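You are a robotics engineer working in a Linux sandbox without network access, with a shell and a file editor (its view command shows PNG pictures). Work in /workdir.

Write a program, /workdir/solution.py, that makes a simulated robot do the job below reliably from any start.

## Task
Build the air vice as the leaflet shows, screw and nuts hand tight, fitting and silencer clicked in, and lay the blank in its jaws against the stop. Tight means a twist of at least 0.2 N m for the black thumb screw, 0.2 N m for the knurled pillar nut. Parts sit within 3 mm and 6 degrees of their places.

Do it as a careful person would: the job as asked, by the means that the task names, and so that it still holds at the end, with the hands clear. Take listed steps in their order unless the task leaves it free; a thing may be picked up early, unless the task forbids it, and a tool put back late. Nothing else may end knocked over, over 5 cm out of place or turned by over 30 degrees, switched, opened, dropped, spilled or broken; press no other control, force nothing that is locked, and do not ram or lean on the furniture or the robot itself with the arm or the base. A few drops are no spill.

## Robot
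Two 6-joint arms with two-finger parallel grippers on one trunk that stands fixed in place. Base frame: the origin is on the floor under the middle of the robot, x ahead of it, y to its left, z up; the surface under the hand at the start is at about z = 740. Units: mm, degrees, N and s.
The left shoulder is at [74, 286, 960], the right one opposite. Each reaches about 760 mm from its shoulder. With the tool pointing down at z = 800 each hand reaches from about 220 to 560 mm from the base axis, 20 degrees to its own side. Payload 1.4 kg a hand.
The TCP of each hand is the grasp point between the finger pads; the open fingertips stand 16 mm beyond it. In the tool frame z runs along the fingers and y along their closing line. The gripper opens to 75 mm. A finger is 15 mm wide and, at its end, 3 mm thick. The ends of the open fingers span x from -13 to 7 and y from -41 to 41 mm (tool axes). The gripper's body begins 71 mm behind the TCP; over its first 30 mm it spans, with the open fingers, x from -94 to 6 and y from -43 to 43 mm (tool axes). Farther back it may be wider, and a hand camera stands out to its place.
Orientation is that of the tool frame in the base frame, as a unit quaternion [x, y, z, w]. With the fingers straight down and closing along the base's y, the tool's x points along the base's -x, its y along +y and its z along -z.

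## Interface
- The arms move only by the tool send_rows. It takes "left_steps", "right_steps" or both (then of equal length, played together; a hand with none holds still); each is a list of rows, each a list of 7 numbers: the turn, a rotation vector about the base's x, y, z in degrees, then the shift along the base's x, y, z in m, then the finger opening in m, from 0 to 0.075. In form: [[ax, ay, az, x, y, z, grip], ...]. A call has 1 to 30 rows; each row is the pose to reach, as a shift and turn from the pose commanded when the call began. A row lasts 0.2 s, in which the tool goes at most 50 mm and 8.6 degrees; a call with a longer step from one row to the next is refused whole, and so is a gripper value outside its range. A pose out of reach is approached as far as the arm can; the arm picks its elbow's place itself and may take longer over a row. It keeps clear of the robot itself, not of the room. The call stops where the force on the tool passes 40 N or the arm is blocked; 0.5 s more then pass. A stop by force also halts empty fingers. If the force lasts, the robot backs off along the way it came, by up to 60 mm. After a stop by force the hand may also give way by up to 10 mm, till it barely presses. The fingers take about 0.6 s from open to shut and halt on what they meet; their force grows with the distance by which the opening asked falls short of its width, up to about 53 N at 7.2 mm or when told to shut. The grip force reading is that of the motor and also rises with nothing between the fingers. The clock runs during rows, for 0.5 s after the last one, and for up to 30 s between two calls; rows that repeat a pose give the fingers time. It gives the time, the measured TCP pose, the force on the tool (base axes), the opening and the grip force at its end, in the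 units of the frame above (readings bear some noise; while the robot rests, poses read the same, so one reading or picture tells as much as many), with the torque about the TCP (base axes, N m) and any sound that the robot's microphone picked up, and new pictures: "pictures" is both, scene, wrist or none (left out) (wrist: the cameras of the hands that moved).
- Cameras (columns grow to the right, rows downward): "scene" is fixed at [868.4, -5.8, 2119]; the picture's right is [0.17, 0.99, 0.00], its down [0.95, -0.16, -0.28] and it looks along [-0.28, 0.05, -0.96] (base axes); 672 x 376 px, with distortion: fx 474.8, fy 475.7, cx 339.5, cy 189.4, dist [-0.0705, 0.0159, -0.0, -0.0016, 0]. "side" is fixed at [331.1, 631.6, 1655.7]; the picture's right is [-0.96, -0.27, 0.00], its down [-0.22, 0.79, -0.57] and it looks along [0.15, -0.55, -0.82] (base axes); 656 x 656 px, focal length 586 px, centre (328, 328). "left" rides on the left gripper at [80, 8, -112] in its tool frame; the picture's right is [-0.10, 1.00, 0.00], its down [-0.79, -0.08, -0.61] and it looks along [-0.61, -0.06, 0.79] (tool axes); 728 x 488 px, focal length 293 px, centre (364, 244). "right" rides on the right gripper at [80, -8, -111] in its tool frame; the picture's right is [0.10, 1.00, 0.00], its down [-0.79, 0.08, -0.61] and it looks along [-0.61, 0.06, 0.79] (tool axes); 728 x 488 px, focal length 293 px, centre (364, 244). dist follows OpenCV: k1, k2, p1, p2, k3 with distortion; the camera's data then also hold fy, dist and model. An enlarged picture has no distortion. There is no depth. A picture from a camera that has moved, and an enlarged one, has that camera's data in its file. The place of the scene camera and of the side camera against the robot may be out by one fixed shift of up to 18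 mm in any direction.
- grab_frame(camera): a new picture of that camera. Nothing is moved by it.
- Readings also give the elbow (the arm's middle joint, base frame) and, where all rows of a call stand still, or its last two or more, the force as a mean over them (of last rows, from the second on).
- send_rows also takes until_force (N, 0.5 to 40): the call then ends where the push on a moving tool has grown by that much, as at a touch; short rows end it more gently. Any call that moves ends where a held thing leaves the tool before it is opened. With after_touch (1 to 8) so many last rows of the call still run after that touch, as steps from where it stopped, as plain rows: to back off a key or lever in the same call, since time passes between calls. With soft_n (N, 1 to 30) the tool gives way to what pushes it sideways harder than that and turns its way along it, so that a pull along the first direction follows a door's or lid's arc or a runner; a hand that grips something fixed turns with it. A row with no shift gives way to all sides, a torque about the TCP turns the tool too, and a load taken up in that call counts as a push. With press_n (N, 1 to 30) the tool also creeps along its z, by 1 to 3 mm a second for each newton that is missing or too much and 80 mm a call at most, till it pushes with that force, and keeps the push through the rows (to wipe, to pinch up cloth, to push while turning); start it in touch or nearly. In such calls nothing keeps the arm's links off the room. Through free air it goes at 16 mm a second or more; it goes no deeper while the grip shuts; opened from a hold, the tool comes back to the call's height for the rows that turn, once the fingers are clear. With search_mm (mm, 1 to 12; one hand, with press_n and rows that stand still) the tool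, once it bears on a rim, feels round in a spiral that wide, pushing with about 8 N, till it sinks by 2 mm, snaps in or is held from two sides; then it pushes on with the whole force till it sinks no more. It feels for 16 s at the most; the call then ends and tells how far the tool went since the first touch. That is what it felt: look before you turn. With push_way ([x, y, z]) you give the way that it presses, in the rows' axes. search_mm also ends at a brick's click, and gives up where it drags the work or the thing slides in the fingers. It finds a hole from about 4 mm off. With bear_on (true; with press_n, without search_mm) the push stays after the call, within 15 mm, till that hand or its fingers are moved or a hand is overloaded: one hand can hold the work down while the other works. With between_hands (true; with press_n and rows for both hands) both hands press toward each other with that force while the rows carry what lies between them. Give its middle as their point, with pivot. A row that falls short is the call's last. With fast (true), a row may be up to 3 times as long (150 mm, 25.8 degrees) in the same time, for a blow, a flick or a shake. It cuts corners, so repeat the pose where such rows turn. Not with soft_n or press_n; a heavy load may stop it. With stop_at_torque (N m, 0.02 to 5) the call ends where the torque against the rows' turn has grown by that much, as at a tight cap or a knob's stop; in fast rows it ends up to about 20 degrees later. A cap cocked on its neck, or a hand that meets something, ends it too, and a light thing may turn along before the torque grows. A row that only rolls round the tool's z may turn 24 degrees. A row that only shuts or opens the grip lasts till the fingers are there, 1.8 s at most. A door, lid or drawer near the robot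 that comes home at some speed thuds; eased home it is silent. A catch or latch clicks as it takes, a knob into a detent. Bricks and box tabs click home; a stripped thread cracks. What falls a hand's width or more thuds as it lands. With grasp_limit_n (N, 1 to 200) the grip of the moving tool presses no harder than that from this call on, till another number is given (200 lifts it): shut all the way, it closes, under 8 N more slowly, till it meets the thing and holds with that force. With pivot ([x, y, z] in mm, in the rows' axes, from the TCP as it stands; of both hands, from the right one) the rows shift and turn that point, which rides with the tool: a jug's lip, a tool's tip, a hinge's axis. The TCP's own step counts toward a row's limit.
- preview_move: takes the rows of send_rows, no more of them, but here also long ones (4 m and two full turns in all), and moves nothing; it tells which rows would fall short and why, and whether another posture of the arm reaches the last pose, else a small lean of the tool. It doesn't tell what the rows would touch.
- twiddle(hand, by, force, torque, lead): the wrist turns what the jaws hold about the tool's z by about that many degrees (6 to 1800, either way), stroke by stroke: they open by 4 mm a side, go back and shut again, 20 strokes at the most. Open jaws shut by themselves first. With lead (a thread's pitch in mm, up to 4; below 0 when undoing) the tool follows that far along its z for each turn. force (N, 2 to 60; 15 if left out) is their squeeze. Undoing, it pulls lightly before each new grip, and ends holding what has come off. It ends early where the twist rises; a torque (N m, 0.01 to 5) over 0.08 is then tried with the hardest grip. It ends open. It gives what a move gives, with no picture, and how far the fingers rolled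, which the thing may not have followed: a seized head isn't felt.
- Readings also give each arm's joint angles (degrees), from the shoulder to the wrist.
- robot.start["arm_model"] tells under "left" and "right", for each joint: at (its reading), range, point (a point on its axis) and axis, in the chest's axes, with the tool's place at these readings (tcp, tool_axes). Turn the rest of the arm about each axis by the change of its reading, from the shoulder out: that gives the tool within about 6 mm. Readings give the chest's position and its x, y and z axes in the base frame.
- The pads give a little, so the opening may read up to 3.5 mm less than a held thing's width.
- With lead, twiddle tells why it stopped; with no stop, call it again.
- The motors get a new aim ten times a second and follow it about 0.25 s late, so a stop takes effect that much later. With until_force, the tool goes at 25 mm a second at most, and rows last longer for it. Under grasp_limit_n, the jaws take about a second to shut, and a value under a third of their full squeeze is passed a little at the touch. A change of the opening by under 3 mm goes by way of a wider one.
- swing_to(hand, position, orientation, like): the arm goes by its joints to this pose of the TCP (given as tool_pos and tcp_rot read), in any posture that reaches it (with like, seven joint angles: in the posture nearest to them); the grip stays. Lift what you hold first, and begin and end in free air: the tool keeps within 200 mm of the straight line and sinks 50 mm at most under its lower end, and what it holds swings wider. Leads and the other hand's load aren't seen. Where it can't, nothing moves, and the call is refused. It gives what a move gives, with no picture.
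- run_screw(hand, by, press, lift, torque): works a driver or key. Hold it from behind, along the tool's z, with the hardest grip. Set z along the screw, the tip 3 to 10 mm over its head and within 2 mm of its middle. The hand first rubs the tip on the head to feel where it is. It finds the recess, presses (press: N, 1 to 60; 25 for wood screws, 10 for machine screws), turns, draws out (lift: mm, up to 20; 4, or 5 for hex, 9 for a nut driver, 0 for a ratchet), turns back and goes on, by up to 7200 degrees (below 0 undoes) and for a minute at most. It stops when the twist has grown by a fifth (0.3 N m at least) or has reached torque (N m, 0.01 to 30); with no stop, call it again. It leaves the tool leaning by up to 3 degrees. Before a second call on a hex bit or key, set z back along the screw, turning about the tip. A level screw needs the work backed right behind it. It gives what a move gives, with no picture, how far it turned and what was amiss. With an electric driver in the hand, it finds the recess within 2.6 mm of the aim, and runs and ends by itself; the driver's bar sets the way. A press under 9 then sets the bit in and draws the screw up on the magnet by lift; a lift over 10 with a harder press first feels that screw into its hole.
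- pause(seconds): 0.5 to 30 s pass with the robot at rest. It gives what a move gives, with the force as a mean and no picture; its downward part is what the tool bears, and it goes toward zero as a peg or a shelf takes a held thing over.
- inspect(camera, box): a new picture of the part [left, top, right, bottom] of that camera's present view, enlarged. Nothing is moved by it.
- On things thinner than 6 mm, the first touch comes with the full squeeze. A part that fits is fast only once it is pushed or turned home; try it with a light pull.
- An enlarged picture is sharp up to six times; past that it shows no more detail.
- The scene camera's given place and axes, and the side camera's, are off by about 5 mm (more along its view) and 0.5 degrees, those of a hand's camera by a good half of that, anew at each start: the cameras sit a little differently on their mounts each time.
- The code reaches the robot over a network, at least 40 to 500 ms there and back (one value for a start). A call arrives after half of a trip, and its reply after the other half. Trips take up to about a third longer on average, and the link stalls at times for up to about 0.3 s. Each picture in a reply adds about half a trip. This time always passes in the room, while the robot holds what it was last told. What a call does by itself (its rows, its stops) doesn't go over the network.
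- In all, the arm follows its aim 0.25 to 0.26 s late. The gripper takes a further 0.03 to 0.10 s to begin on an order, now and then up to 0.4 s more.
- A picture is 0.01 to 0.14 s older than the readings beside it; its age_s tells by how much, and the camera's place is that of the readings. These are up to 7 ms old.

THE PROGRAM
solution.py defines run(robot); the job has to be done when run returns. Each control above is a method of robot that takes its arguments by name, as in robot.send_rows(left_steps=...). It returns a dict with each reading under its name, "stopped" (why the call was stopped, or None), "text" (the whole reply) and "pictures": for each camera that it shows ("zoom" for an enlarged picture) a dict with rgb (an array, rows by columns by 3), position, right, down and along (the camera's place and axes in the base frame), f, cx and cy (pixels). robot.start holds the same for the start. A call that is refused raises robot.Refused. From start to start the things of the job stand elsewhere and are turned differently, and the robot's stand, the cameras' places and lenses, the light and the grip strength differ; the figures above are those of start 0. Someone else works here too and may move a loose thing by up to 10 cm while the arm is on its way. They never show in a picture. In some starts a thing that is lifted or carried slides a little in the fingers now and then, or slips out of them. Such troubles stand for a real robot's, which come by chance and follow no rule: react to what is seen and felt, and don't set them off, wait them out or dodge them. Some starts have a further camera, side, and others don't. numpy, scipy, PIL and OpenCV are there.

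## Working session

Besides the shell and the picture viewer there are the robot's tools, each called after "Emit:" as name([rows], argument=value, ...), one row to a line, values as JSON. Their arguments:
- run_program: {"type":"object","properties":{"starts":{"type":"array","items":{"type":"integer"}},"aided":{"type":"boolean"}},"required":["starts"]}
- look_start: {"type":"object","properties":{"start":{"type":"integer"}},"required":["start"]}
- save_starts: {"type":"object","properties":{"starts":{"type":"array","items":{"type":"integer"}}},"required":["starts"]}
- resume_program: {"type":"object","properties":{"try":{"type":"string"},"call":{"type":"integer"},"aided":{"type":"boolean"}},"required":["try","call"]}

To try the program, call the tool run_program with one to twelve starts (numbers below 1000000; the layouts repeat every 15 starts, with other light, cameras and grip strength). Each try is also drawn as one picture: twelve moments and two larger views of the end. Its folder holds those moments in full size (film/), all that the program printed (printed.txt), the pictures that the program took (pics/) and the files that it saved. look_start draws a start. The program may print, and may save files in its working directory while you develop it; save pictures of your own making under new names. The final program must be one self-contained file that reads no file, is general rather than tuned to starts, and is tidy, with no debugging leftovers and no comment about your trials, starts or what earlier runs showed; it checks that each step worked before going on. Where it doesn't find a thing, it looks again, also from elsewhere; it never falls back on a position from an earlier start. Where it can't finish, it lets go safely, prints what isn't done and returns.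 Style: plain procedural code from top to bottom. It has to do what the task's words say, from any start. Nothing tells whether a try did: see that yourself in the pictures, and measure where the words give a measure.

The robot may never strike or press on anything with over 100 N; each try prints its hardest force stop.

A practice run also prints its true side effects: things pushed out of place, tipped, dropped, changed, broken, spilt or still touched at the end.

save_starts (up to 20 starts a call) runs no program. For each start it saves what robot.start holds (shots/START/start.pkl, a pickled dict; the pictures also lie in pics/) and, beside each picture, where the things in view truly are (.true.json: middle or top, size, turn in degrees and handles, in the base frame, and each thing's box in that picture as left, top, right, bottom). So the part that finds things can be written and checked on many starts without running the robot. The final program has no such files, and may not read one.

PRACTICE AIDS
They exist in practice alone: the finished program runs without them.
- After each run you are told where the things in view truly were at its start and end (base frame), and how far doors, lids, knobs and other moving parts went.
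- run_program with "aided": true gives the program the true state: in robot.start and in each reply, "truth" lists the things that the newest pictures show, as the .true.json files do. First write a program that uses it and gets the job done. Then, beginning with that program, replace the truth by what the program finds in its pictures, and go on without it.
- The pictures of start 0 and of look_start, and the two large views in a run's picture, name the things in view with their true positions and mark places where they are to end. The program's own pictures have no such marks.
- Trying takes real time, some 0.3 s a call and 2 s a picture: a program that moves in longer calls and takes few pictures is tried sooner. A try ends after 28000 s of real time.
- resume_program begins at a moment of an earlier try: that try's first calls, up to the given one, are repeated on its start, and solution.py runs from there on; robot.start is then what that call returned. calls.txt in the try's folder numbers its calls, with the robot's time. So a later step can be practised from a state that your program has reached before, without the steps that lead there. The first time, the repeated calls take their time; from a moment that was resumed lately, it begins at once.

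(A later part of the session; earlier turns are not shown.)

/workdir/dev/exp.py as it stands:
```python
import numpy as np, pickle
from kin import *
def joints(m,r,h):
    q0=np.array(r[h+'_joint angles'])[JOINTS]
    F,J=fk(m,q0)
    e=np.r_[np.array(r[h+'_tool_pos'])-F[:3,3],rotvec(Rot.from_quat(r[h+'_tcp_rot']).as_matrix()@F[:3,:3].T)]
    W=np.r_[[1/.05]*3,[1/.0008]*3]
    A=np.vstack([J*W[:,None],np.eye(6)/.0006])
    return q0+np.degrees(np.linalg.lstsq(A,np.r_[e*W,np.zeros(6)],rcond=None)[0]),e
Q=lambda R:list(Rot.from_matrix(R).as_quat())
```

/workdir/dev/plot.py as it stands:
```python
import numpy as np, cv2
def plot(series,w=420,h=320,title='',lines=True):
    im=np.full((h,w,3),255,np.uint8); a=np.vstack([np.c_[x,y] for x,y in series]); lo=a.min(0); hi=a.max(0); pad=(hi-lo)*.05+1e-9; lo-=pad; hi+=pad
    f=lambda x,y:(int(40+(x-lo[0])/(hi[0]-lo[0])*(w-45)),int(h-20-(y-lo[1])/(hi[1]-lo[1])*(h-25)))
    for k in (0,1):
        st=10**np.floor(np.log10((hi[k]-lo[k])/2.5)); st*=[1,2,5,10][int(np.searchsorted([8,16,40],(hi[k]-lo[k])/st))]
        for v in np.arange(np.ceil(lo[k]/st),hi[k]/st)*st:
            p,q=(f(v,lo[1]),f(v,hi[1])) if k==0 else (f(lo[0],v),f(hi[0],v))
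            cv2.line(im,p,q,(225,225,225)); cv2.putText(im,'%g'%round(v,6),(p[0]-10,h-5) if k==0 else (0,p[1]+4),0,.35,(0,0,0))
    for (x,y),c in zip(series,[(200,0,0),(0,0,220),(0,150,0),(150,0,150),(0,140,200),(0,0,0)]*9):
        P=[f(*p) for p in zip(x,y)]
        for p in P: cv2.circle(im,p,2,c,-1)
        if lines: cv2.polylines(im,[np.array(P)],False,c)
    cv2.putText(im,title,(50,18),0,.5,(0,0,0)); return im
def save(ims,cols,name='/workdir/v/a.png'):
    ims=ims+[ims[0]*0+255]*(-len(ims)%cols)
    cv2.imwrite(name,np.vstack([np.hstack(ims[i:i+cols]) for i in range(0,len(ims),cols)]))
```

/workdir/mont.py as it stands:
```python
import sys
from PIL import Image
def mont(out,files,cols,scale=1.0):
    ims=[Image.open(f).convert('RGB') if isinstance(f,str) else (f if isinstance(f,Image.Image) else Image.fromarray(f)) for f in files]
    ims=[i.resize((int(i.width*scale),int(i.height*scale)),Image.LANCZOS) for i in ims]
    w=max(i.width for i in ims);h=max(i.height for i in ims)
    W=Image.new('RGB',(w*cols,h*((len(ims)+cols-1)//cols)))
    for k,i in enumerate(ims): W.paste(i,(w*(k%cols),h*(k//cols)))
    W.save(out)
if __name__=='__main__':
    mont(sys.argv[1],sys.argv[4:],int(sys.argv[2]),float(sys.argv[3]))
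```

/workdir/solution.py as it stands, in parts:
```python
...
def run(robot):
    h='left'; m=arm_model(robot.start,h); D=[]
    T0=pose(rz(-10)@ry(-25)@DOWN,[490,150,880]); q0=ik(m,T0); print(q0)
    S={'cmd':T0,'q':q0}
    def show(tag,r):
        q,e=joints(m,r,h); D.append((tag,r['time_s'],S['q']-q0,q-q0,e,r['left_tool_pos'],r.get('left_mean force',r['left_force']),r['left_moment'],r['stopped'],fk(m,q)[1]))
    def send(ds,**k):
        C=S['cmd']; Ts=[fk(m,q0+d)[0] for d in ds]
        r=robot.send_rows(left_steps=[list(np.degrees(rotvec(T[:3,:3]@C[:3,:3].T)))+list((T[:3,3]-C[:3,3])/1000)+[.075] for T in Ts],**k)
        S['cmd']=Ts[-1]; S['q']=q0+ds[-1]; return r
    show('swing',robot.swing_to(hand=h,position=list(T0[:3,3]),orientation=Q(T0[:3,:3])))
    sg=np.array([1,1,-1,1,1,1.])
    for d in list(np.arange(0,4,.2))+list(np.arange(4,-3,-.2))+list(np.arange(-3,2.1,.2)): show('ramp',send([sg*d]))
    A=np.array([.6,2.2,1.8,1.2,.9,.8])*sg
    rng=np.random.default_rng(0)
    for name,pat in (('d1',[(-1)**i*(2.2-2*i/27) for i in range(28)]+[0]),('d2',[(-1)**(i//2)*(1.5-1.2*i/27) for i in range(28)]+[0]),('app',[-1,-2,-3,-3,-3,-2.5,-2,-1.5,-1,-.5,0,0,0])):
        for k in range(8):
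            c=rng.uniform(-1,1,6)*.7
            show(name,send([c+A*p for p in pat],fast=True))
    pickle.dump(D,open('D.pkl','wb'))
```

View /workdir/v/a.png

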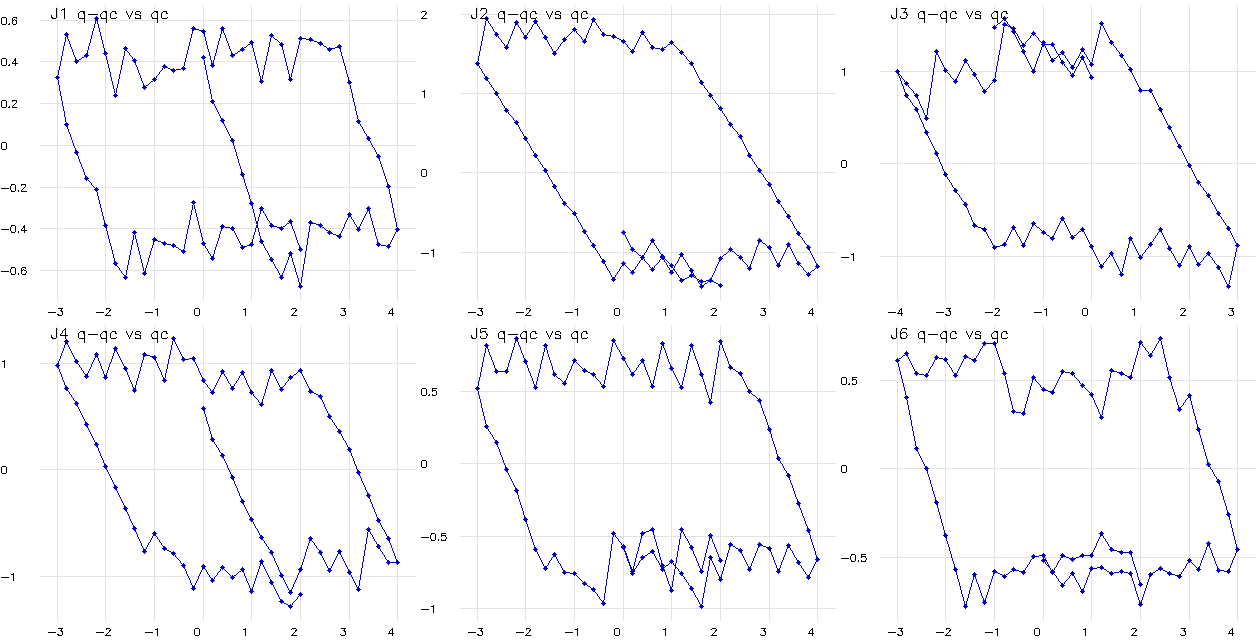

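```bash
cd /workdir
cat > dev/s1_geom.py <<'E'
"""Builds the air vice of the leaflet and lays the blank in its jaws.

Lengths are in mm. Poses are 4 x 4 matrices. A small motion ("twist") is a shift followed by a
rotation vector in radians, about a given pivot.
"""
import itertools
import time

import cv2
import numpy as np
from scipy.spatial import ConvexHull
from scipy.spatial.transform import Rotation

TABLE = 740.0
UP = np.array([0.0, 0.0, 1.0])
DOWN = np.diag([-1.0, 1.0, -1.0])


# ---------------------------------------------------------------- poses

def rot(vector):
    return cv2.Rodrigues(np.asarray(vector, float))[0]


def rotvec(R):
    return Rotation.from_matrix(R).as_rotvec()


def rx(degrees):
    return rot([np.radians(degrees), 0, 0])


def ry(degrees):
    return rot([0, np.radians(degrees), 0])


def rz(degrees):
    return rot([0, 0, np.radians(degrees)])


def pose(R=None, p=(0, 0, 0)):
    T = np.eye(4)
    if R is not None:
        T[:3, :3] = R
    T[:3, 3] = p
    return T


def inv(T):
    return pose(T[:3, :3].T, -T[:3, :3].T @ T[:3, 3])


def apply(T, points):
    return np.asarray(points, float) @ T[:3, :3].T + T[:3, 3]


def shifted(T, by):
    return pose(T[:3, :3], T[:3, 3] + by)


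def about(R, pivot):
    return pose(R, pivot - R @ pivot)


def twist_pose(twist, pivot):
    return shifted(about(rot(twist[3:]), pivot), twist[:3])


def pose_twist(X, pivot):
    return np.r_[apply(X, pivot) - pivot, rotvec(X[:3, :3])]


def unit(v):
    return v / (np.linalg.norm(v, axis=-1, keepdims=True) + 1e-12)


def wrap(degrees):
    return (degrees + 180) % 360 - 180


def lean(T):
    """Degrees between a pose's z and the vertical."""
    return np.degrees(np.arccos(np.clip(T[2, 2], -1, 1)))


def heading(T):
    return np.degrees(np.arctan2(T[1, 0], T[0, 0]))


def turn_onto(a, b):
    """The least rotation that takes direction a to direction b."""
    axis = np.cross(a, b)
    return rot(unit(axis) * np.arctan2(np.linalg.norm(axis), np.dot(a, b)))


def spread(mm, degrees, R=np.eye(3)):
    """Covariance of a twist, from standard deviations along and about the axes of R."""
    C = np.zeros((6, 6))
    C[:3, :3] = R @ np.diag(np.square(np.broadcast_to(mm, 3))) @ R.T
    C[3:, 3:] = R @ np.diag(np.square(np.radians(np.broadcast_to(degrees, 3)))) @ R.T
    return C


def lever(by):
    """Carries a twist over to a pivot that lies `by` farther on."""
    A = np.eye(6)
    A[:3, 3:] = np.cross(by, np.eye(3))
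    return A


# ---------------------------------------------------------------- shapes

def hull_planes(points):
    """The outward planes of a convex piece, padded to a fixed number."""
    planes = np.unique(ConvexHull(points).equations.round(4), axis=0)
    return planes[np.arange(14) % len(planes)]


def line_points(a, b, step):
    a, b = np.asarray(a, float), np.asarray(b, float)
    count = int(np.linalg.norm(b - a) / step + 1.37)
    return a + np.outer((np.arange(count) + 0.5) / count, b - a), np.tile(unit(b - a), (count, 1))


def ring_points(F, radius, z, count):
    a = (np.arange(count) + 0.5) * 2 * np.pi / count
    points = np.c_[radius * np.cos(a), radius * np.sin(a), np.full(count, z)]
    return apply(F, points), np.c_[-np.sin(a), np.cos(a), 0 * a] @ F[:3, :3].T


def box_creases(boxes, step):
    """Points and directions along the sharp edges of a union of boxes."""
    found = []
    for box, axis, i, j in itertools.product(boxes, range(3), (0, 1), (0, 1)):
        u, v = (axis + 1) % 3, (axis + 2) % 3
        ends = np.zeros((2, 3))
        ends[:, axis], ends[:, u], ends[:, v] = box[axis], box[u, i], box[v, j]
        points, directions = line_points(*ends, step)
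        filled = 0
        for su, sv in itertools.product((-0.02, 0.02), repeat=2):
            probe = (points + su * np.eye(3)[u] + sv * np.eye(3)[v])[:, None]
            filled += ((probe > boxes[:, :, 0]) & (probe < boxes[:, :, 1])).all(2).any(1)
        found.append((points[filled % 2 == 1], directions[filled % 2 == 1]))
    return found


def shape(boxes=(), lathes=(), holes=(), lines=(), lumps=(), step=0.7):
    """A model for seeing a thing and for keeping clear of it.

    boxes: (x0, x1, y0, y1, z0, z1); lathes: (frame, [(radius, z), ...]); holes: rims as
    (x, y, z, radius); lines: pairs of points; lumps: convex point sets that show no edges.
    """
    boxes = np.array(boxes, float).reshape(-1, 3, 2)
    edges = box_creases(boxes, step) + [line_points(a, b, step) for a, b in lines]
    pieces = [np.array(list(itertools.product(*box))) for box in boxes]
    pieces += [np.array(lump, float) for lump in lumps]
    cones = []
    for F, profile in lathes:
        edges += [ring_points(F, r, z, int(r * 9 + 4.37)) for r, z in profile]
        for (r0, z0), (r1, z1) in zip(profile, profile[1:]):
            if z1 > z0:
                pieces.append(np.vstack([ring_points(F, r0, z0, 12)[0], ring_points(F, r1, z1, 12)[0]]))
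            if z1 > z0 + 2:
                cones.append((F, r0, z0, r1, z1))
    edges += [ring_points(pose(p=(x, y, 0)), r, z, int(r * 9 + 4.37)) for x, y, z, r in holes]
    edges.append((np.zeros((0, 3)), np.zeros((0, 3))))
    corners = np.vstack(pieces)
    middle = (corners.min(0) + corners.max(0)) / 2
    return dict(points=np.vstack([e[0] for e in edges]), directions=np.vstack([e[1] for e in edges]),
                gaps=np.concatenate([np.full(len(e[0]), step if np.ptp(e[1], axis=0).max() < 0.1 else 0.7)
                                     for e in edges if len(e[0])] + [[]]),
                cones=cones, pieces=pieces, planes=np.array([hull_planes(p) for p in pieces]),
                centres=np.array([p.mean(0) for p in pieces]),
                radii=np.array([np.linalg.norm(p - p.mean(0), axis=1).max() for p in pieces]),
                corners=corners, middle=middle, radius=np.linalg.norm(corners - middle, axis=1).max())


def upright(x, y, profile):
    return pose(p=(x, y, 0)), profile


def drum(radius, z0, z1, x=0):
    return np.vstack([ring_points(pose(p=(x, 0, 0)), radius, z, 12)[0] for z in (z0, z1)])


def block(x0, x1, y0, y1, z0, z1):
    return list(itertools.product((x0, x1), (y0, y1), (z0, z1)))


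def t_slot(face, way, half, top, floor, neck, pocket):
    """The boxes around a T slot that goes in from x = face; neck and pocket are (depth, half width)."""
    x0, x1, x2 = face, face + way * neck[0], face + way * pocket[0]
    boxes = [(*sorted((x0, x2)), -half, half, 0, floor)]
    for side in (-1, 1):
        boxes.append((*sorted((x0, x1)), *sorted((side * neck[1], side * half)), floor, top))
        boxes.append((*sorted((x1, x2)), *sorted((side * pocket[1], side * half)), floor, top))
    return boxes
E
cat > dev/s3_vision.py <<'E'


# ---------------------------------------------------------------- fitting shapes to pictures

def make_view(picture, correction=np.eye(4)):
    """A picture with its camera's pose in the map."""
    u, _, vt = np.linalg.svd(np.column_stack([picture["right"], picture["down"], picture["along"]]))
    image = np.ascontiguousarray(picture["rgb"])
    f, cx, cy = picture["f"], picture["cx"] - 0.5, picture["cy"] - 0.5
    if picture.get("dist") is not None:
        lens = np.array([[f, 0, cx], [0, picture.get("fy", f), cy], [0, 0, 1]])
        plain = np.array([[f, 0, cx], [0, f, cy], [0, 0, 1]])
        image = cv2.undistort(image, lens, np.asarray(picture["dist"], float), None, plain)
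    read = pose(u @ vt, picture["position"])
    return dict(read=read, T=correction @ read, f=f, c=np.array([cx, cy]), image=image,
                size=np.array(image.shape[1::-1]), cache={})


def project(view, points):
    local = apply(inv(view["T"]), points)
    return local[..., :2] / np.maximum(local[..., 2:], 1) * view["f"] + view["c"], local[..., 2]


def sight(view, pixel):
    return unit(view["T"][:3, :3] @ np.r_[(pixel - view["c"]) / view["f"], 1])


def on_level(view, pixel, z):
    ray = sight(view, pixel)
    return view["T"][:3, 3] + ray * (z - view["T"][2, 3]) / min(ray[2], -0.02)


def middle(thing):
    return apply(thing["T"], SHAPES[thing["kind"]]["middle"])


def halved(view, level):
    """The picture, halved so many times."""
    if level == 0:
        return view["image"]
    if level not in view["cache"]:
        view["cache"][level] = cv2.pyrDown(halved(view, level - 1).astype(np.float32))
    return view["cache"][level]


def outline(thing, eye):
    """A thing's sharp edges and its round flanks as seen from eye: points, directions, spacing."""
    model = SHAPES[thing["kind"]]
    points, directions = [model["points"]], [model["directions"]]
    eye = apply(inv(thing["T"]), eye)
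    for F, r0, z0, r1, z1 in model["cones"]:
        x, y, z = (eye - F[:3, 3]) @ F[:3, :3]
        cosine = (r0 + (r1 - r0) * (z - z0) / (z1 - z0)) / (np.hypot(x, y) + 1e-6)
        for side in (-1, 1) if abs(cosine) < 0.9 else ():
            a = np.arctan2(y, x) + side * np.arccos(cosine)
            ends = apply(F, [[r * np.cos(a), r * np.sin(a), h] for r, h in ((r0, z0), (r1, z1))])
            flank, along = line_points(*ends, 0.7)
            points.append(flank)
            directions.append(along)
    points = np.vstack(points)
    gaps = np.r_[model["gaps"], np.full(len(points) - len(model["gaps"]), 0.7)]
    return apply(thing["T"], points), np.vstack(directions) @ thing["T"][:3, :3].T, gaps


def hidden(points, eye, solids):
    """Which points the solids hide from eye."""
    covered = np.zeros(len(points), bool)
    length = np.linalg.norm(points - eye, axis=1)
    rays = (points - eye) / length[:, None]
    for solid in solids:
        model, grown = SHAPES[solid["kind"]], solid.get("grown", -0.05)
        to = middle(solid) - eye
        near = np.flatnonzero((to @ to - (rays @ to) ** 2 < (model["radius"] + 3) ** 2) & ~covered)
        if not len(near):
            continue
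        start, ways = apply(inv(solid["T"]), eye), rays[near] @ solid["T"][:3, :3]
        to = model["centres"] - start
        i, k = np.nonzero((to * to).sum(1) - (ways @ to.T) ** 2 < (model["radii"] + 2) ** 2)
        outside = (model["planes"][..., :3] @ start + model["planes"][..., 3] - grown)[k]
        slope = np.einsum("npc,nc->np", model["planes"][k, :, :3], ways[i])
        cut = -outside / np.where(np.abs(slope) < 1e-9, 1e-9, slope)
        enter = np.where(slope <= -1e-9, cut, 0).max(1, initial=0)
        leave = np.where(slope > -1e-9, cut, 1e9).min(1, initial=1e9)
        covered[near[i[enter < np.minimum(leave, length[near[i]])]]] = True
    return covered


def visible_edges(view, things, blockers, pixels=4.0, most=500):
    """Edge points of the things that the view should show: points, directions, the things' doubts."""
    eye = view["T"][:3, 3]
    parts = [outline(thing, eye) for thing in things]
    points, directions, gaps = (np.concatenate(column) for column in zip(*parts))
    doubts = np.concatenate([np.full(len(p[0]), t.get("doubt", 0) if len(things) > 1 else 0)
                             for p, t in zip(parts, things)])
    at, depth = project(view, points)
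    share = np.linalg.norm(project(view, points + directions * gaps[:, None])[0] - at, axis=1) / pixels
    share = np.minimum(share, 1) * ((depth > 20) & (at > 3).all(1) & (at < view["size"] - 4).all(1))
    share *= min(1, 2 * most / (share.sum() + 1e-9))
    keep = np.flatnonzero(np.arange(len(share)) * 0.618034 % 1 < share)
    keep = keep[~hidden(points[keep], eye, list(things) + list(blockers))]
    return points[keep], directions[keep], doubts[keep]


def edge_normals(view, points, directions):
    at = project(view, points)[0]
    along = unit(project(view, points + 0.05 * directions)[0] - at)
    return at, along[:, ::-1] * [-1, 1]


def edges_across(view, at, normals, reach):
    """For each pixel, the offsets and strengths (0 to 1) of the sharp steps along its normal."""
    level = int(np.clip(np.log2(reach / 5), 0, 3))
    scale = 2 ** level
    steps = np.arange(-int(reach / scale) - 5, int(reach / scale) + 6)
    grid = at[:, None] / scale + steps[:, None] * normals[:, None]
    image = halved(view, level)
    rows = [cv2.remap(image, (grid + side * (normals[:, ::-1] * [1, -1])[:, None]).astype(np.float32), None,
                      cv2.INTER_LINEAR, borderMode=cv2.BORDER_REPLICATE).astype(np.float32)
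            for side in (-1.8, -0.6, 0.6, 1.8)]
    kernel = np.array([[0.10, 0.08, -0.25, -0.55, 0, 0.55, 0.25, -0.08, -0.10]], np.float32)
    step = np.linalg.norm(cv2.filter2D(sum(rows) / 4, -1, kernel), axis=2)[:, 3:-3]
    slant = np.linalg.norm(cv2.blur(rows[3] + rows[2] - rows[1] - rows[0], (3, 1)), axis=2)[:, 4:-4] / 4
    before, here, after = step[:, :-2], step[:, 1:-1], step[:, 2:]
    peak = (here > before) & (here >= after)
    offsets = steps[4:-4] + np.where(peak, (after - before) / (2 * (2 * here - before - after) + 1e-6), 0)
    grain = view_grain(view) / scale ** 0.7 + 0.8
    power = (here / (grain + 1.2 * slant)) ** 3
    strength = peak * power / (1 + power) * (here > 0.3 * cv2.dilate(here, np.ones((1, 9), np.uint8)))
    return offsets * scale, strength * (0.7 + 0.3 * here / (here + 6 * grain))


def view_grain(view):
    if "grain" not in view["cache"]:
        rows = view["image"][::6].astype(np.float32)
        view["cache"]["grain"] = 0.9 * np.median(np.linalg.norm(rows[:, 2:] - rows[:, :-2], axis=2))
    return view["cache"]["grain"]


def moved(things, X):
    return [dict(thing, T=X @ thing["T"]) for thing in things]


def fit(things, views, blockers, prior, pivot, reach, start=np.eye(4), most=500):
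    """Finds the motion X of the things, taken as one body, that lays their edges on the pictures'.

    prior is X's covariance about pivot, reach how far off (mm) start may be. Gives X, what the
    pictures alone know of it, the share of the edges that were found and their number.
    """
    X, stiffness = start, np.linalg.inv(prior)
    scales = [view["f"] / np.linalg.norm(apply(X, pivot) - view["T"][:3, 3]) for view in views]
    stages = int(np.clip(np.ceil(np.log2(reach * max(scales) / 2)), 1, 5))
    for stage in range(stages + 1):
        if stage in (0, stages - 1):
            seen = [visible_edges(view, moved(things, X), blockers, most=most) for view in views]
            seen_at = X
        data = []
        for view, scale, (points, directions, doubts) in zip(views, scales, seen):
            if len(points) > 3:
                since = X @ inv(seen_at)
                width = 2.0 if stage == stages else max(reach * scale / 2 ** stage, 2.5)
                at, normals = edge_normals(view, apply(since, points), directions @ since[:3, :3].T)
                slack = doubts * view["f"] / project(view, points)[1]
                data.append((view, apply(inv(seen_at), points), at, normals, np.hypot(width / 2, slack), slack,
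                             *edges_across(view, at, normals, width + min(2 * slack.max(), 5))))
        for _ in range(4):
            known, pull, found, count = np.zeros((6, 6)), np.zeros(6), 0.0, 0
            for view, points, at, normals, width, slack, offsets, strength in data:
                points = apply(X, points)
                now, depth = project(view, points)
                miss = offsets - ((now - at) * normals).sum(1)[:, None]
                weights = strength * np.exp(-0.5 * (miss / width[:, None]) ** 2)
                total = weights.sum(1)
                error = (weights ** 2 * miss).sum(1) / ((weights ** 2).sum(1) + 1e-12)
                push = np.c_[normals * view["f"], -((now - view["c"]) * normals).sum(1)] / depth[:, None]
                push = push @ view["T"][:3, :3].T
                J = np.c_[push, np.cross(points - apply(X, pivot), push)]
                trust = total ** 2 / (total ** 2 + 0.08) / (0.6 + 12 * slack ** 2)
                known += J.T @ (J * trust[:, None])
                pull += J.T @ (trust * error)
                found += np.minimum(weights.max(1) * 1.4, 1).sum()
                count += len(points)
            twist = np.linalg.solve(known + stiffness, pull - stiffness @ pose_twist(X, pivot))
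            X = twist_pose(twist, apply(X, pivot)) @ X
    return dict(X=X, known=known, support=found / max(count, 1), count=count)


def edge_maps(view, level):
    """Eight maps (0 to 255) of how clearly an edge of each direction runs close by each pixel."""
    if ("edges", level) not in view["cache"]:
        image = halved(view, level).astype(np.float32)
        image = cv2.GaussianBlur(image, (0, 0), 0.7) - 0.9 * cv2.GaussianBlur(image, (0, 0), 2.2)
        gx, gy = cv2.Sobel(image, -1, 1, 0), cv2.Sobel(image, -1, 0, 1)
        xx, yy, xy = (cv2.transform(g, np.ones((1, 3))) for g in (gx * gx, gy * gy, gx * gy))
        energy = np.hypot(xx - yy, 2 * xy) + 1e-6
        clear = energy / (energy + (3.2 * view_grain(view) / 1.6 ** level + 7) ** 2)
        clear *= energy > 0.25 * cv2.dilate(energy, np.ones((5, 5), np.uint8))
        cosine, sine = (xx - yy) / energy, 2 * xy / energy
        maps = []
        for angle in np.arange(8) * np.pi / 4:
            match = np.clip((cosine * float(np.cos(angle)) + sine * float(np.sin(angle)) - 0.55) * 3, 0, 1)
            near = cv2.GaussianBlur(cv2.dilate(match * clear, np.ones((3, 3), np.uint8)), (0, 0), 1.0)
            maps.append(np.clip(near - 0.6 * cv2.blur(near, (21, 21)), 0, 1) * 255)
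        view["cache"]["edges", level] = np.array(maps, np.uint8)
    return view["cache"]["edges", level]


def slide(maps, channels, at, reach):
    """Mean of the maps under a set of pixels, for each shift of the set up to reach."""
    total = np.zeros((2 * reach + 1, 2 * reach + 1), np.uint16)
    height, width = maps.shape[1:]
    for channel, (u, v) in zip(channels, np.rint(at).astype(int).tolist()):
        u0, u1, v0, v1 = max(u - reach, 0), min(u + reach + 1, width), max(v - reach, 0), min(v + reach + 1, height)
        if u0 < u1 and v0 < v1:
            total[v0 - v + reach:v1 - v + reach, u0 - u + reach:u1 - u + reach] += maps[channel, v0:v1, u0:u1]
    return total / np.float32(255 * max(len(at), 1))


def edge_scores(view, points, directions, level, reach):
    """How well the edge points match the picture for each shift (in pixels of that level)."""
    stride = len(points) // 200 + 1
    at, normals = edge_normals(view, points[::stride], directions[::stride])
    channels = np.rint(np.arctan2(normals[:, 1], normals[:, 0]) * 8 / np.pi).astype(int) % 8
    return slide(edge_maps(view, level), channels, at / 2 ** level, reach)


def search(things, views, blockers, prior, pivot, tries, level=1):
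    """Like fit, where the prior is too wide for it: tries poses from the prior in the first view."""
    view, random = views[0], np.random.default_rng(1)
    points, directions, _ = visible_edges(view, things, blockers, 4.0, 200)
    if len(points) < 8:
        return dict(X=np.eye(4), known=np.zeros((6, 6)), support=0.0, count=0)
    centre = points[np.linalg.norm(points - np.median(points, axis=0), axis=1).argmin()]
    home, depth = project(view, centre)
    H = np.array([project(view, apply(twist_pose(1e-3 * e, pivot), centre))[0] - home for e in np.eye(6)]).T * 1e3
    in_picture = H @ prior @ H.T
    gain = prior @ H.T @ np.linalg.inv(in_picture)
    reach = int(min(3.2 * np.sqrt(np.linalg.eigvalsh(in_picture).max()), 220) / 2 ** level) + 2
    shifts = (np.mgrid[-reach:reach + 1, -reach:reach + 1][::-1].transpose(1, 2, 0)) * 2 ** level
    unlikely = 0.004 * ((shifts @ np.linalg.inv(in_picture)) * shifts).sum(2)
    guesses = []
    for i in range(tries):
        twist = np.linalg.cholesky(prior) @ random.standard_normal(6) * (i > 0)
        twist -= gain @ H @ twist
        X = twist_pose(twist, pivot)
        scores = edge_scores(view, apply(X, points), directions @ X[:3, :3].T, level, reach) - unlikely
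        aim = project(view, apply(X, centre))[0] + shifts.reshape(-1, 2)[scores.argmax()]
        for _ in range(2):
            twist += gain @ (aim - project(view, apply(twist_pose(twist, pivot), centre))[0])
        guesses.append((scores.max(), twist_pose(twist, pivot)))
    guesses.sort(key=lambda guess: -guess[0])
    fits = [fit(things, views, blockers, prior, pivot, 5 * 2 ** level * depth / view["f"], X, 250)
            for _, X in guesses[:1 + tries // 12]]
    best = max(fits, key=lambda f: f["support"] * min(1, f["count"] / (0.6 * len(points))))
    return fit(things, views, blockers, prior, pivot, 3 * depth / view["f"], best["X"])
E
cat > dev/pmodels.py <<'E'
PM={}
def pm(**d):
    def w(f): PM[f.__name__]=(f,d); return f
    return w
@pm(L=135,W=65,H=22,r0=-16.4,ri=36.5,rh=27,hx=-116.4,hy=26,hr=5.5,cr=4.5,sx=-55,sy=37.8,p0=-15.5,p1=58,pw=35.5,s1=12,s2=92,y=52.5,sr=4,sr2=3,sh=47,sh1=46,pd=15,pr=3,pr2=2,ph=34,ph1=33)
def base(L,W,H,r0,ri,rh,hx,hy,hr,cr,sx,sy,p0,p1,pw,s1,s2,y,sr,sr2,sh,sh1,pd,pr,pr2,ph,ph1):
    c=[(p0,-pw,H),(p1,-pw,H),(p1,pw,H),(p0,pw,H)]
    return shape([(-L,L,-W,W,0,H),(r0,L,ri,W,H,rh),(r0,L,-W,-ri,H,rh)],
      [upright(x,s*y,[(sr,rh),(sr,sh1),(sr2,sh)]) for x in (s1,s2) for s in (-1,1)]+[upright(s1+d*pd,s*y,[(pr,rh),(pr,ph1),(pr2,ph)]) for d in (-1,1) for s in (-1,1)],
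      [(hx,hy,H,hr),(hx,-hy,H,hr),(hx,0,H,cr),(sx,sy,H,hr)],list(zip(c,c[1:]+c[:1])),step=2)
@pm(L=135,W=52.5,H=16,py=28,px=-112,pd=54,p5=115,hy=-28,hx=-112,hd=45,r1=5.5,r2=4.3,pr=3.5,pr2=2.5,ph=28,ph1=27)
def rack(L,W,H,py,px,pd,p5,hy,hx,hd,r1,r2,pr,pr2,ph,ph1):
    return shape([(-L,L,-W,W,0,H)],[upright(x,py,[(pr,H),(pr,ph1),(pr2,ph)]) for x in (px,px+pd,px+2*pd,px+3*pd,p5)],[(hx+i*hd,hy,H,r1 if i<3 else r2) for i in range(5)],step=2)
@pm(L=19,W=38,H=32,fl=10,nd=4.5,nw=4.75,pd=9.5,pw=9.75,hx=-5,hy=26,hr=5.4,cr=4.3)
def fixed(L,W,H,fl,nd,nw,pd,pw,hx,hy,hr,cr):
    return shape([(-L,L-pd,-W,W,0,H)]+t_slot(L,-1,W,H,fl,(nd,nw),(pd,pw)),holes=[(hx,hy,H,hr),(hx,-hy,H,hr),(hx,0,H,cr)])
@pm(L=20,W=25,H=32,F=36,fh=5,fl=10,nd=4.5,nw=4.75,pd=9.5,pw=9.75,fl2=10,nd2=4.5,nw2=4.75,pd2=9.5,pw2=9.75)
def slider(L,W,H,F,fh,fl,nd,nw,pd,pw,fl2,nd2,nw2,pd2,pw2):
    return shape([(-L+pd,L-pd2,-W,W,0,H),(-L,L,W,F,0,fh),(-L,L,-F,-W,0,fh)]+t_slot(-L,1,W,H,fl,(nd,nw),(pd,pw))+t_slot(L,-1,W,H,fl2,(nd2,nw2),(pd2,pw2)))
@pm(L=24,W=18,H=10,hy=8,hx=15,hr=3.6,cr=4.6)
def keeper(L,W,H,hy,hx,hr,cr):
    return shape([(-L,L,-W,W,0,H)],holes=[(hx,hy,H,hr),(-hx,hy,H,hr),(0,hy,H,cr)])
@pm(W=28,H=40,t=12,t1=8,sh=35,nd=5,nw=4.25,pd=9,pw=9.25,z0=10,z1=31)
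def soft(W,H,t,t1,sh,nd,nw,pd,pw,z0,z1):
    return shape([(0,t1,-W,W,0,H),(t1,t,-W,W,0,sh),(-nd,0,-nw,nw,z0,z1),(-pd,-nd,-pw,pw,z0,z1)])
@pm(L=30,W=25,H=42,e=20,E=63,z0=5,z1=15,hy=52.5,hr=4.5,px=18,pr=4.35,rz_=20,rr=4,b0=74,b1=78,br=9,gr=8,g1=31)
def cylinder(L,W,H,e,E,z0,z1,hy,hr,px,pr,rz_,rr,b0,b1,br,gr,g1):
    return shape([(-L,L,-W,W,0,H),(-e,e,W,E,z0,z1),(-e,e,-E,-W,z0,z1)],[(pose(ry(-90),(0,0,rz_)),[(gr,L),(gr,g1),(rr,g1),(rr,b0),(br,b0),(br,b1)])],[(0,hy,z1,hr),(0,-hy,z1,hr),(px,0,H,pr),(-px,0,H,pr)])
@pm(L=16.5,W=25.5,H=37,t=2.5,t2=2.5)
def guard(L,W,H,t,t2):
    return shape([(-L,L,-W,W,H-t2,H),(-L,L,W-t,W,0,H-t2),(-L,L,-W,t-W,0,H-t2)])
@pm(L=32,W=28,H=19)
def blank(L,W,H): return shape([(-L,L,-W,W,0,H)])
@pm(r=5,r2=3.5,c=1.5,H=30)
def dowel(r,r2,c,H): return shape(lathes=[upright(0,0,[(r2,0),(r,c),(r,H-c),(r2,H)])])
@pm(r=5,r2=3.5,c=1.5,H=66,o=52,r3=4,c2=1)
def pin(r,r2,c,H,o,r3,c2): return shape(lathes=[upright(0,0,[(r2,0),(r,c),(r,o),(r,H-c2),(r3,H)])])
@pm(r=8,R=12.7,h=23,H=37,b=4.3)
def nut(r,R,h,H,b): return shape(lathes=[upright(0,0,[(r,0),(r,h),(R,h),(R,H)])],holes=[(0,0,H,b),(0,0,0,b)])
@pm(r=9,H=20,b=4.3)
def spacer(r,H,b): return shape(lathes=[upright(0,0,[(r,0),(r,H)])],holes=[(0,0,H,b),(0,0,0,b)])
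@pm(r0=3,c=1,r=4,h1=42,r1=8,h2=50,R=13.2,H=66)
def screw(r0,c,r,h1,r1,h2,R,H): return shape(lathes=[upright(0,0,[(r0,0),(r,c),(r,h1),(r1,h1),(r1,h2),(R,h2),(R,H)])])
def hexa(a,z0,z1):
    lo,hi=(ring_points(np.eye(4),a/np.cos(np.pi/6),z,6)[0] for z in (z0,z1))
    return np.vstack([lo,hi]),list(zip(lo,hi))+list(zip(lo,np.roll(lo,1,0)))+list(zip(hi,np.roll(hi,1,0)))
@pm(r0=3,c=1,r=4,h1=8,a=7,h2=16,R=6.5,H=28,b=3)
def fitting(r0,c,r,h1,a,h2,R,H,b):
    l,e=hexa(a,h1,h2)
    return shape(lathes=[upright(0,0,[(r0,0),(r,c),(r,h1)]),upright(0,0,[(R,h2),(R,H)])],holes=[(0,0,H,b)],lumps=[l],lines=e)
@pm(r0=3,c=1,r=4,h1=8,a=7,h2=16,R=6,R2=4,H=32)
def silencer(r0,c,r,h1,a,h2,R,R2,H):
    l,e=hexa(a,h1,h2)
    return shape(lathes=[upright(0,0,[(r0,0),(r,c),(r,h1)]),upright(0,0,[(R,h2),(R2,H)])],lumps=[l],lines=e)
import json,os
if os.path.exists('/workdir/dev/dims.json'):
    for k,v in json.load(open('/workdir/dev/dims.json')).items(): PM[k][1].update({a:b for a,b in v.items() if a in PM[k][1]})
SHAPES={k:f(**d) for k,(f,d) in PM.items()}
E
cat > dev/tools.py <<'E'
import pickle,sys,glob,json
sys.path.insert(0,'/workdir')
from mont import mont
np.set_printoptions(precision=2,suppress=True,linewidth=200)
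def overlay(view,things,blockers=(),im=None,col=(0,255,0),s=1):
    if im is None: im=cv2.resize(view['image'],None,fx=s,fy=s,interpolation=cv2.INTER_CUBIC)
    P,_,_=visible_edges(view,things,blockers,4/s,5000)
    for u,v in (project(view,P)[0]+.5)*s-.5: cv2.circle(im,(int(round(u*8)),int(round(v*8))),6,col,-1,cv2.LINE_AA,3)
    return im
def truth(i):
    d={}
    for f in glob.glob(f'/workdir/shots/{i}/pics/*.true.json'):
        for t in json.load(open(f))['things']: d[(t['name'],tuple(t['centre']))]=t
    return [tthing(t) for t in d.values()]
KIND={'short dowel pin':'dowel','fixed jaw':'fixed','sliding jaw':'slider','keeper strip':'keeper','stepped soft jaw':'soft','air cylinder':'cylinder','rod guard':'guard','orange tipped stop pin':'pin','trial blank':'blank','black thumb screw':'screw','knurled pillar nut':'nut'}
def tthing(t):
    k=KIND[t['name']]; R=rz(t['yaw'])
    return dict(kind=k,T=pose(R,np.array(t['centre'])-R@SHAPES[k]['middle']),tilt=t['tilt'])
def fit_dims(kind,obs,fixed=(),rounds=5,sig=1.5):
    # obs: list of dict(views,T,blockers,prior)
    f,d=PM[kind]; names=[n for n in d if n not in fixed]; d0=dict(d)
    for rd in range(rounds):
        SHAPES[kind]=f(**d); S0=SHAPES[kind]
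        pert=[f(**{**d,n:d[n]+1e-5}) for n in names]
        n=len(names); A=np.zeros((n+6*len(obs),)*2); b=np.zeros(len(A)); rms=[]
        A[:n,:n]=np.eye(n)/sig**2; b[:n]=[(d0[k]-d[k])/sig**2 for k in names]
        for oi,o in enumerate(obs):
            sl=np.r_[np.arange(n),n+6*oi+np.arange(6)]; th=dict(kind=kind,T=o['T'])
            A[np.ix_(sl[n:],sl[n:])]+=np.linalg.inv(o.get('prior',spread(5,3)))
            for v in o['views']:
                eye=v['T'][:3,3]; SHAPES[kind]=S0; P,D,_=outline(th,eye); dP=[]
                for S in pert: SHAPES[kind]=S; dP.append((outline(th,eye)[0]-P)/1e-5)
                SHAPES[kind]=S0
                at,z=project(v,P); k=(z>20)&(at>5).all(1)&(at<v['size']-6).all(1)&~hidden(P,eye,[th]+o.get('blockers',[]))
                if k.sum()<5: continue
                P,D,z=P[k],D[k],z[k]; dP=np.array(dP)[:,k]; at,N=edge_normals(v,P,D)
                w=max(1.0,np.median(v['f']/z)*[1,.6,.35,.2,.1,.1,.1,.1][rd]); off,st=edges_across(v,at,N,min(2*w+1,9.9))
                W=st*np.exp(-.5*(off/w)**2); tot=W.sum(1); e=(W**2*off).sum(1)/((W**2).sum(1)+1e-12)
                push=(np.c_[N*v['f'],-((at-v['c'])*N).sum(1)]/z[:,None])@v['T'][:3,:3].T
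                J=np.c_[(dP*push).sum(2).T,push,np.cross(P-o['T'][:3,3],push)]; tr=tot**2/(tot**2+.08)
                A[np.ix_(sl,sl)]+=J.T@(J*tr[:,None]); b[sl]+=J.T@(tr*e); rms.append((np.sqrt((tr*e*e).sum()/tr.sum()),tr.mean()))
        x=np.linalg.solve(A,b)
        for i,k in enumerate(names): d[k]+=x[i]
        for oi,o in enumerate(obs): o['T']=twist_pose(x[n+6*oi:n+6*oi+6],o['T'][:3,3])@o['T']
    SHAPES[kind]=f(**d); sd=np.sqrt(np.diag(np.linalg.inv(A)))
    print(kind,' '.join('%s=%.2f%s'%(k,d[k],'(%.1f)'%s if s>.1 else '') for k,s in zip(names,sd)),'| rms,found',np.mean(rms,0))
def save_dims(): json.dump({k:v[1] for k,v in PM.items()},open('/workdir/dev/dims.json','w'))
E
cat > dev/plib.py <<'E'
for _f in ('s1_geom','pmodels','s3_vision','tools'): exec(compile(open('/workdir/dev/%s.py'%_f).read(),_f+'.py','exec'))
E
cat > dev/d1.py <<'E'
from plib import *
D=pickle.load(open('../runs/008_start2/D.pkl','rb')); TR=truth(2)
L=[('fixed',(260,-12)),('slide',(256,146)),('keeper',(300,241)),('soft',(342,168)),('soft2',(403,270)),('cyl',(435,-310)),('guard',(547,-370)),('blank',(566,-456)),('screw',(290,-616)),('nut',(300,-424)),('dowel',(401,-551))]
ims=[];O={}
for name,p in L:
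    th=min(TR,key=lambda t:np.linalg.norm(middle(t)[:2]-p))
    for i,(h,r,full,z) in enumerate(D[name]):
        v=make_view(z); t0=time.time()
        res=[(search([t],[v],[],spread(8,3),middle(t),24,2),t) for t in (th,moved([th],about(rz(180),middle(th)))[0])]
        f,t=max(res,key=lambda r:r[0]['support'])
        print(name,[round(float(r[0]['support']),2) for r in res],f['count'],pose_twist(f['X'],middle(t))*[1,1,1,57,57,57],round(time.time()-t0,2))
        t=moved([t],f['X'])[0]
        O.setdefault(t['kind'],[]).append(dict(views=[v],T=t['T']))
        if i==0: ims.append(overlay(v,[t]))
pickle.dump(O,open('O.pkl','wb'))
mont('../v/a.png',ims,4,.6)
E
cd dev; python3 d1.py
```

```text
fixed [0.92, 0.65] 546 [ -5.82 -13.25   6.77  -3.47   0.1    0.96] 0.24
fixed [0.92, 0.63] 542 [-12.34 -10.91   1.58  -3.38   0.46   1.11] 0.21
fixed [0.93, 0.62] 537 [ -3.24 -13.04   4.29  -3.27  -0.32   1.3 ] 0.17
slide [0.78, 0.77] 593 [ -1.92 -10.88   4.78  -3.36  -0.93   1.25] 0.17
slide [0.83, 0.82] 679 [ -9.95 -10.22  -0.31  -3.22   0.04   1.24] 0.16
slide [0.83, 0.83] 616 [ 0.89 -8.64  2.24 -2.24 -1.4   1.56] 0.19
keeper [0.82, 0.76] 445 [ 3.44 -6.08  2.25 -2.44 -1.79  0.89] 0.15
keeper [0.88, 0.6] 350 [ -5.19  -8.13  -2.22 -12.13   4.67   0.81] 0.14
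keeper [0.79, 0.75] 418 [ 4.47 -1.94 -0.1  -3.49 -0.9   1.13] 0.14
soft [0.78, 0.5] 461 [ 2.   -9.59  3.03 -2.72 -1.58  1.76] 0.14
soft [0.77, 0.55] 436 [-5.34 -8.02 -3.93 -2.16 -1.    2.25] 0.18
soft [0.78, 0.6] 540 [ 4.6  -4.46 -0.34 -2.12 -1.84  2.28] 0.18
soft2 [0.94, 0.61] 467 [ 5.53 -3.63  2.15 -1.42 -2.26  1.27] 0.16
soft2 [0.79, 0.62] 446 [-1.94 -6.48 -5.98 -3.5  -2.05  1.5 ] 0.14
soft2 [0.59, 0.42] 540 [ 6.65 -0.06 -0.48 -1.11 -6.93  1.01] 0.2
cyl [0.78, 0.21] 637 [-2.28 -1.45 -3.41  0.65 -0.33  1.  ] 0.16
cyl [0.75, 0.2] 606 [-2.02  6.88  0.93  0.38 -0.38  0.69] 0.15
cyl [0.87, 0.24] 553 [ 2.21 -1.49 -2.12  1.54  0.24  0.99] 0.13
guard [0.83, 0.85] 463 [-1.17 -0.33 -3.96  1.18  1.46  1.86] 0.16
guard [0.94, 0.93] 386 [ 2.51 -0.36 -2.99  2.    0.36  2.16] 0.13
blank [0.83, 0.84] 389 [-1.93 -0.04 -3.32  0.65 -1.24  2.19] 0.19
screw [0.68, 0.68] 222 [ 0.46 -2.07 -3.57  0.42  0.35  7.  ] 0.16
screw [0.9, 0.88] 138 [ 0.27 -0.06 -2.81 -4.09  3.19  0.11] 0.15
screw [0.61, 0.61] 189 [ 2.88 -3.   -5.06 -0.34  0.33  0.07] 0.13
nut [0.61, 0.61] 268 [ 0.94 -1.04 -6.24  0.79  0.63  0.13] 0.13
nut [0.93, 0.93] 196 [ 0.11  1.99 -5.56 -6.69  1.9  -0.06] 0.15
nut [0.72, 0.72] 267 [ 3.74  0.08 -7.19  0.19 -0.24  0.11] 0.13
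dowel [0.87, 0.87] 145 [-3.16 -1.84 -1.83 -0.07  0.02 -0.  ] 0.11
dowel [0.95, 0.94] 120 [ 2.15  6.09  4.34 -0.25 -0.63  0.01] 0.11
dowel [0.83, 0.84] 140 [ 1.32 -3.73 -0.81  0.46 -0.37  1.74] 0.11
```

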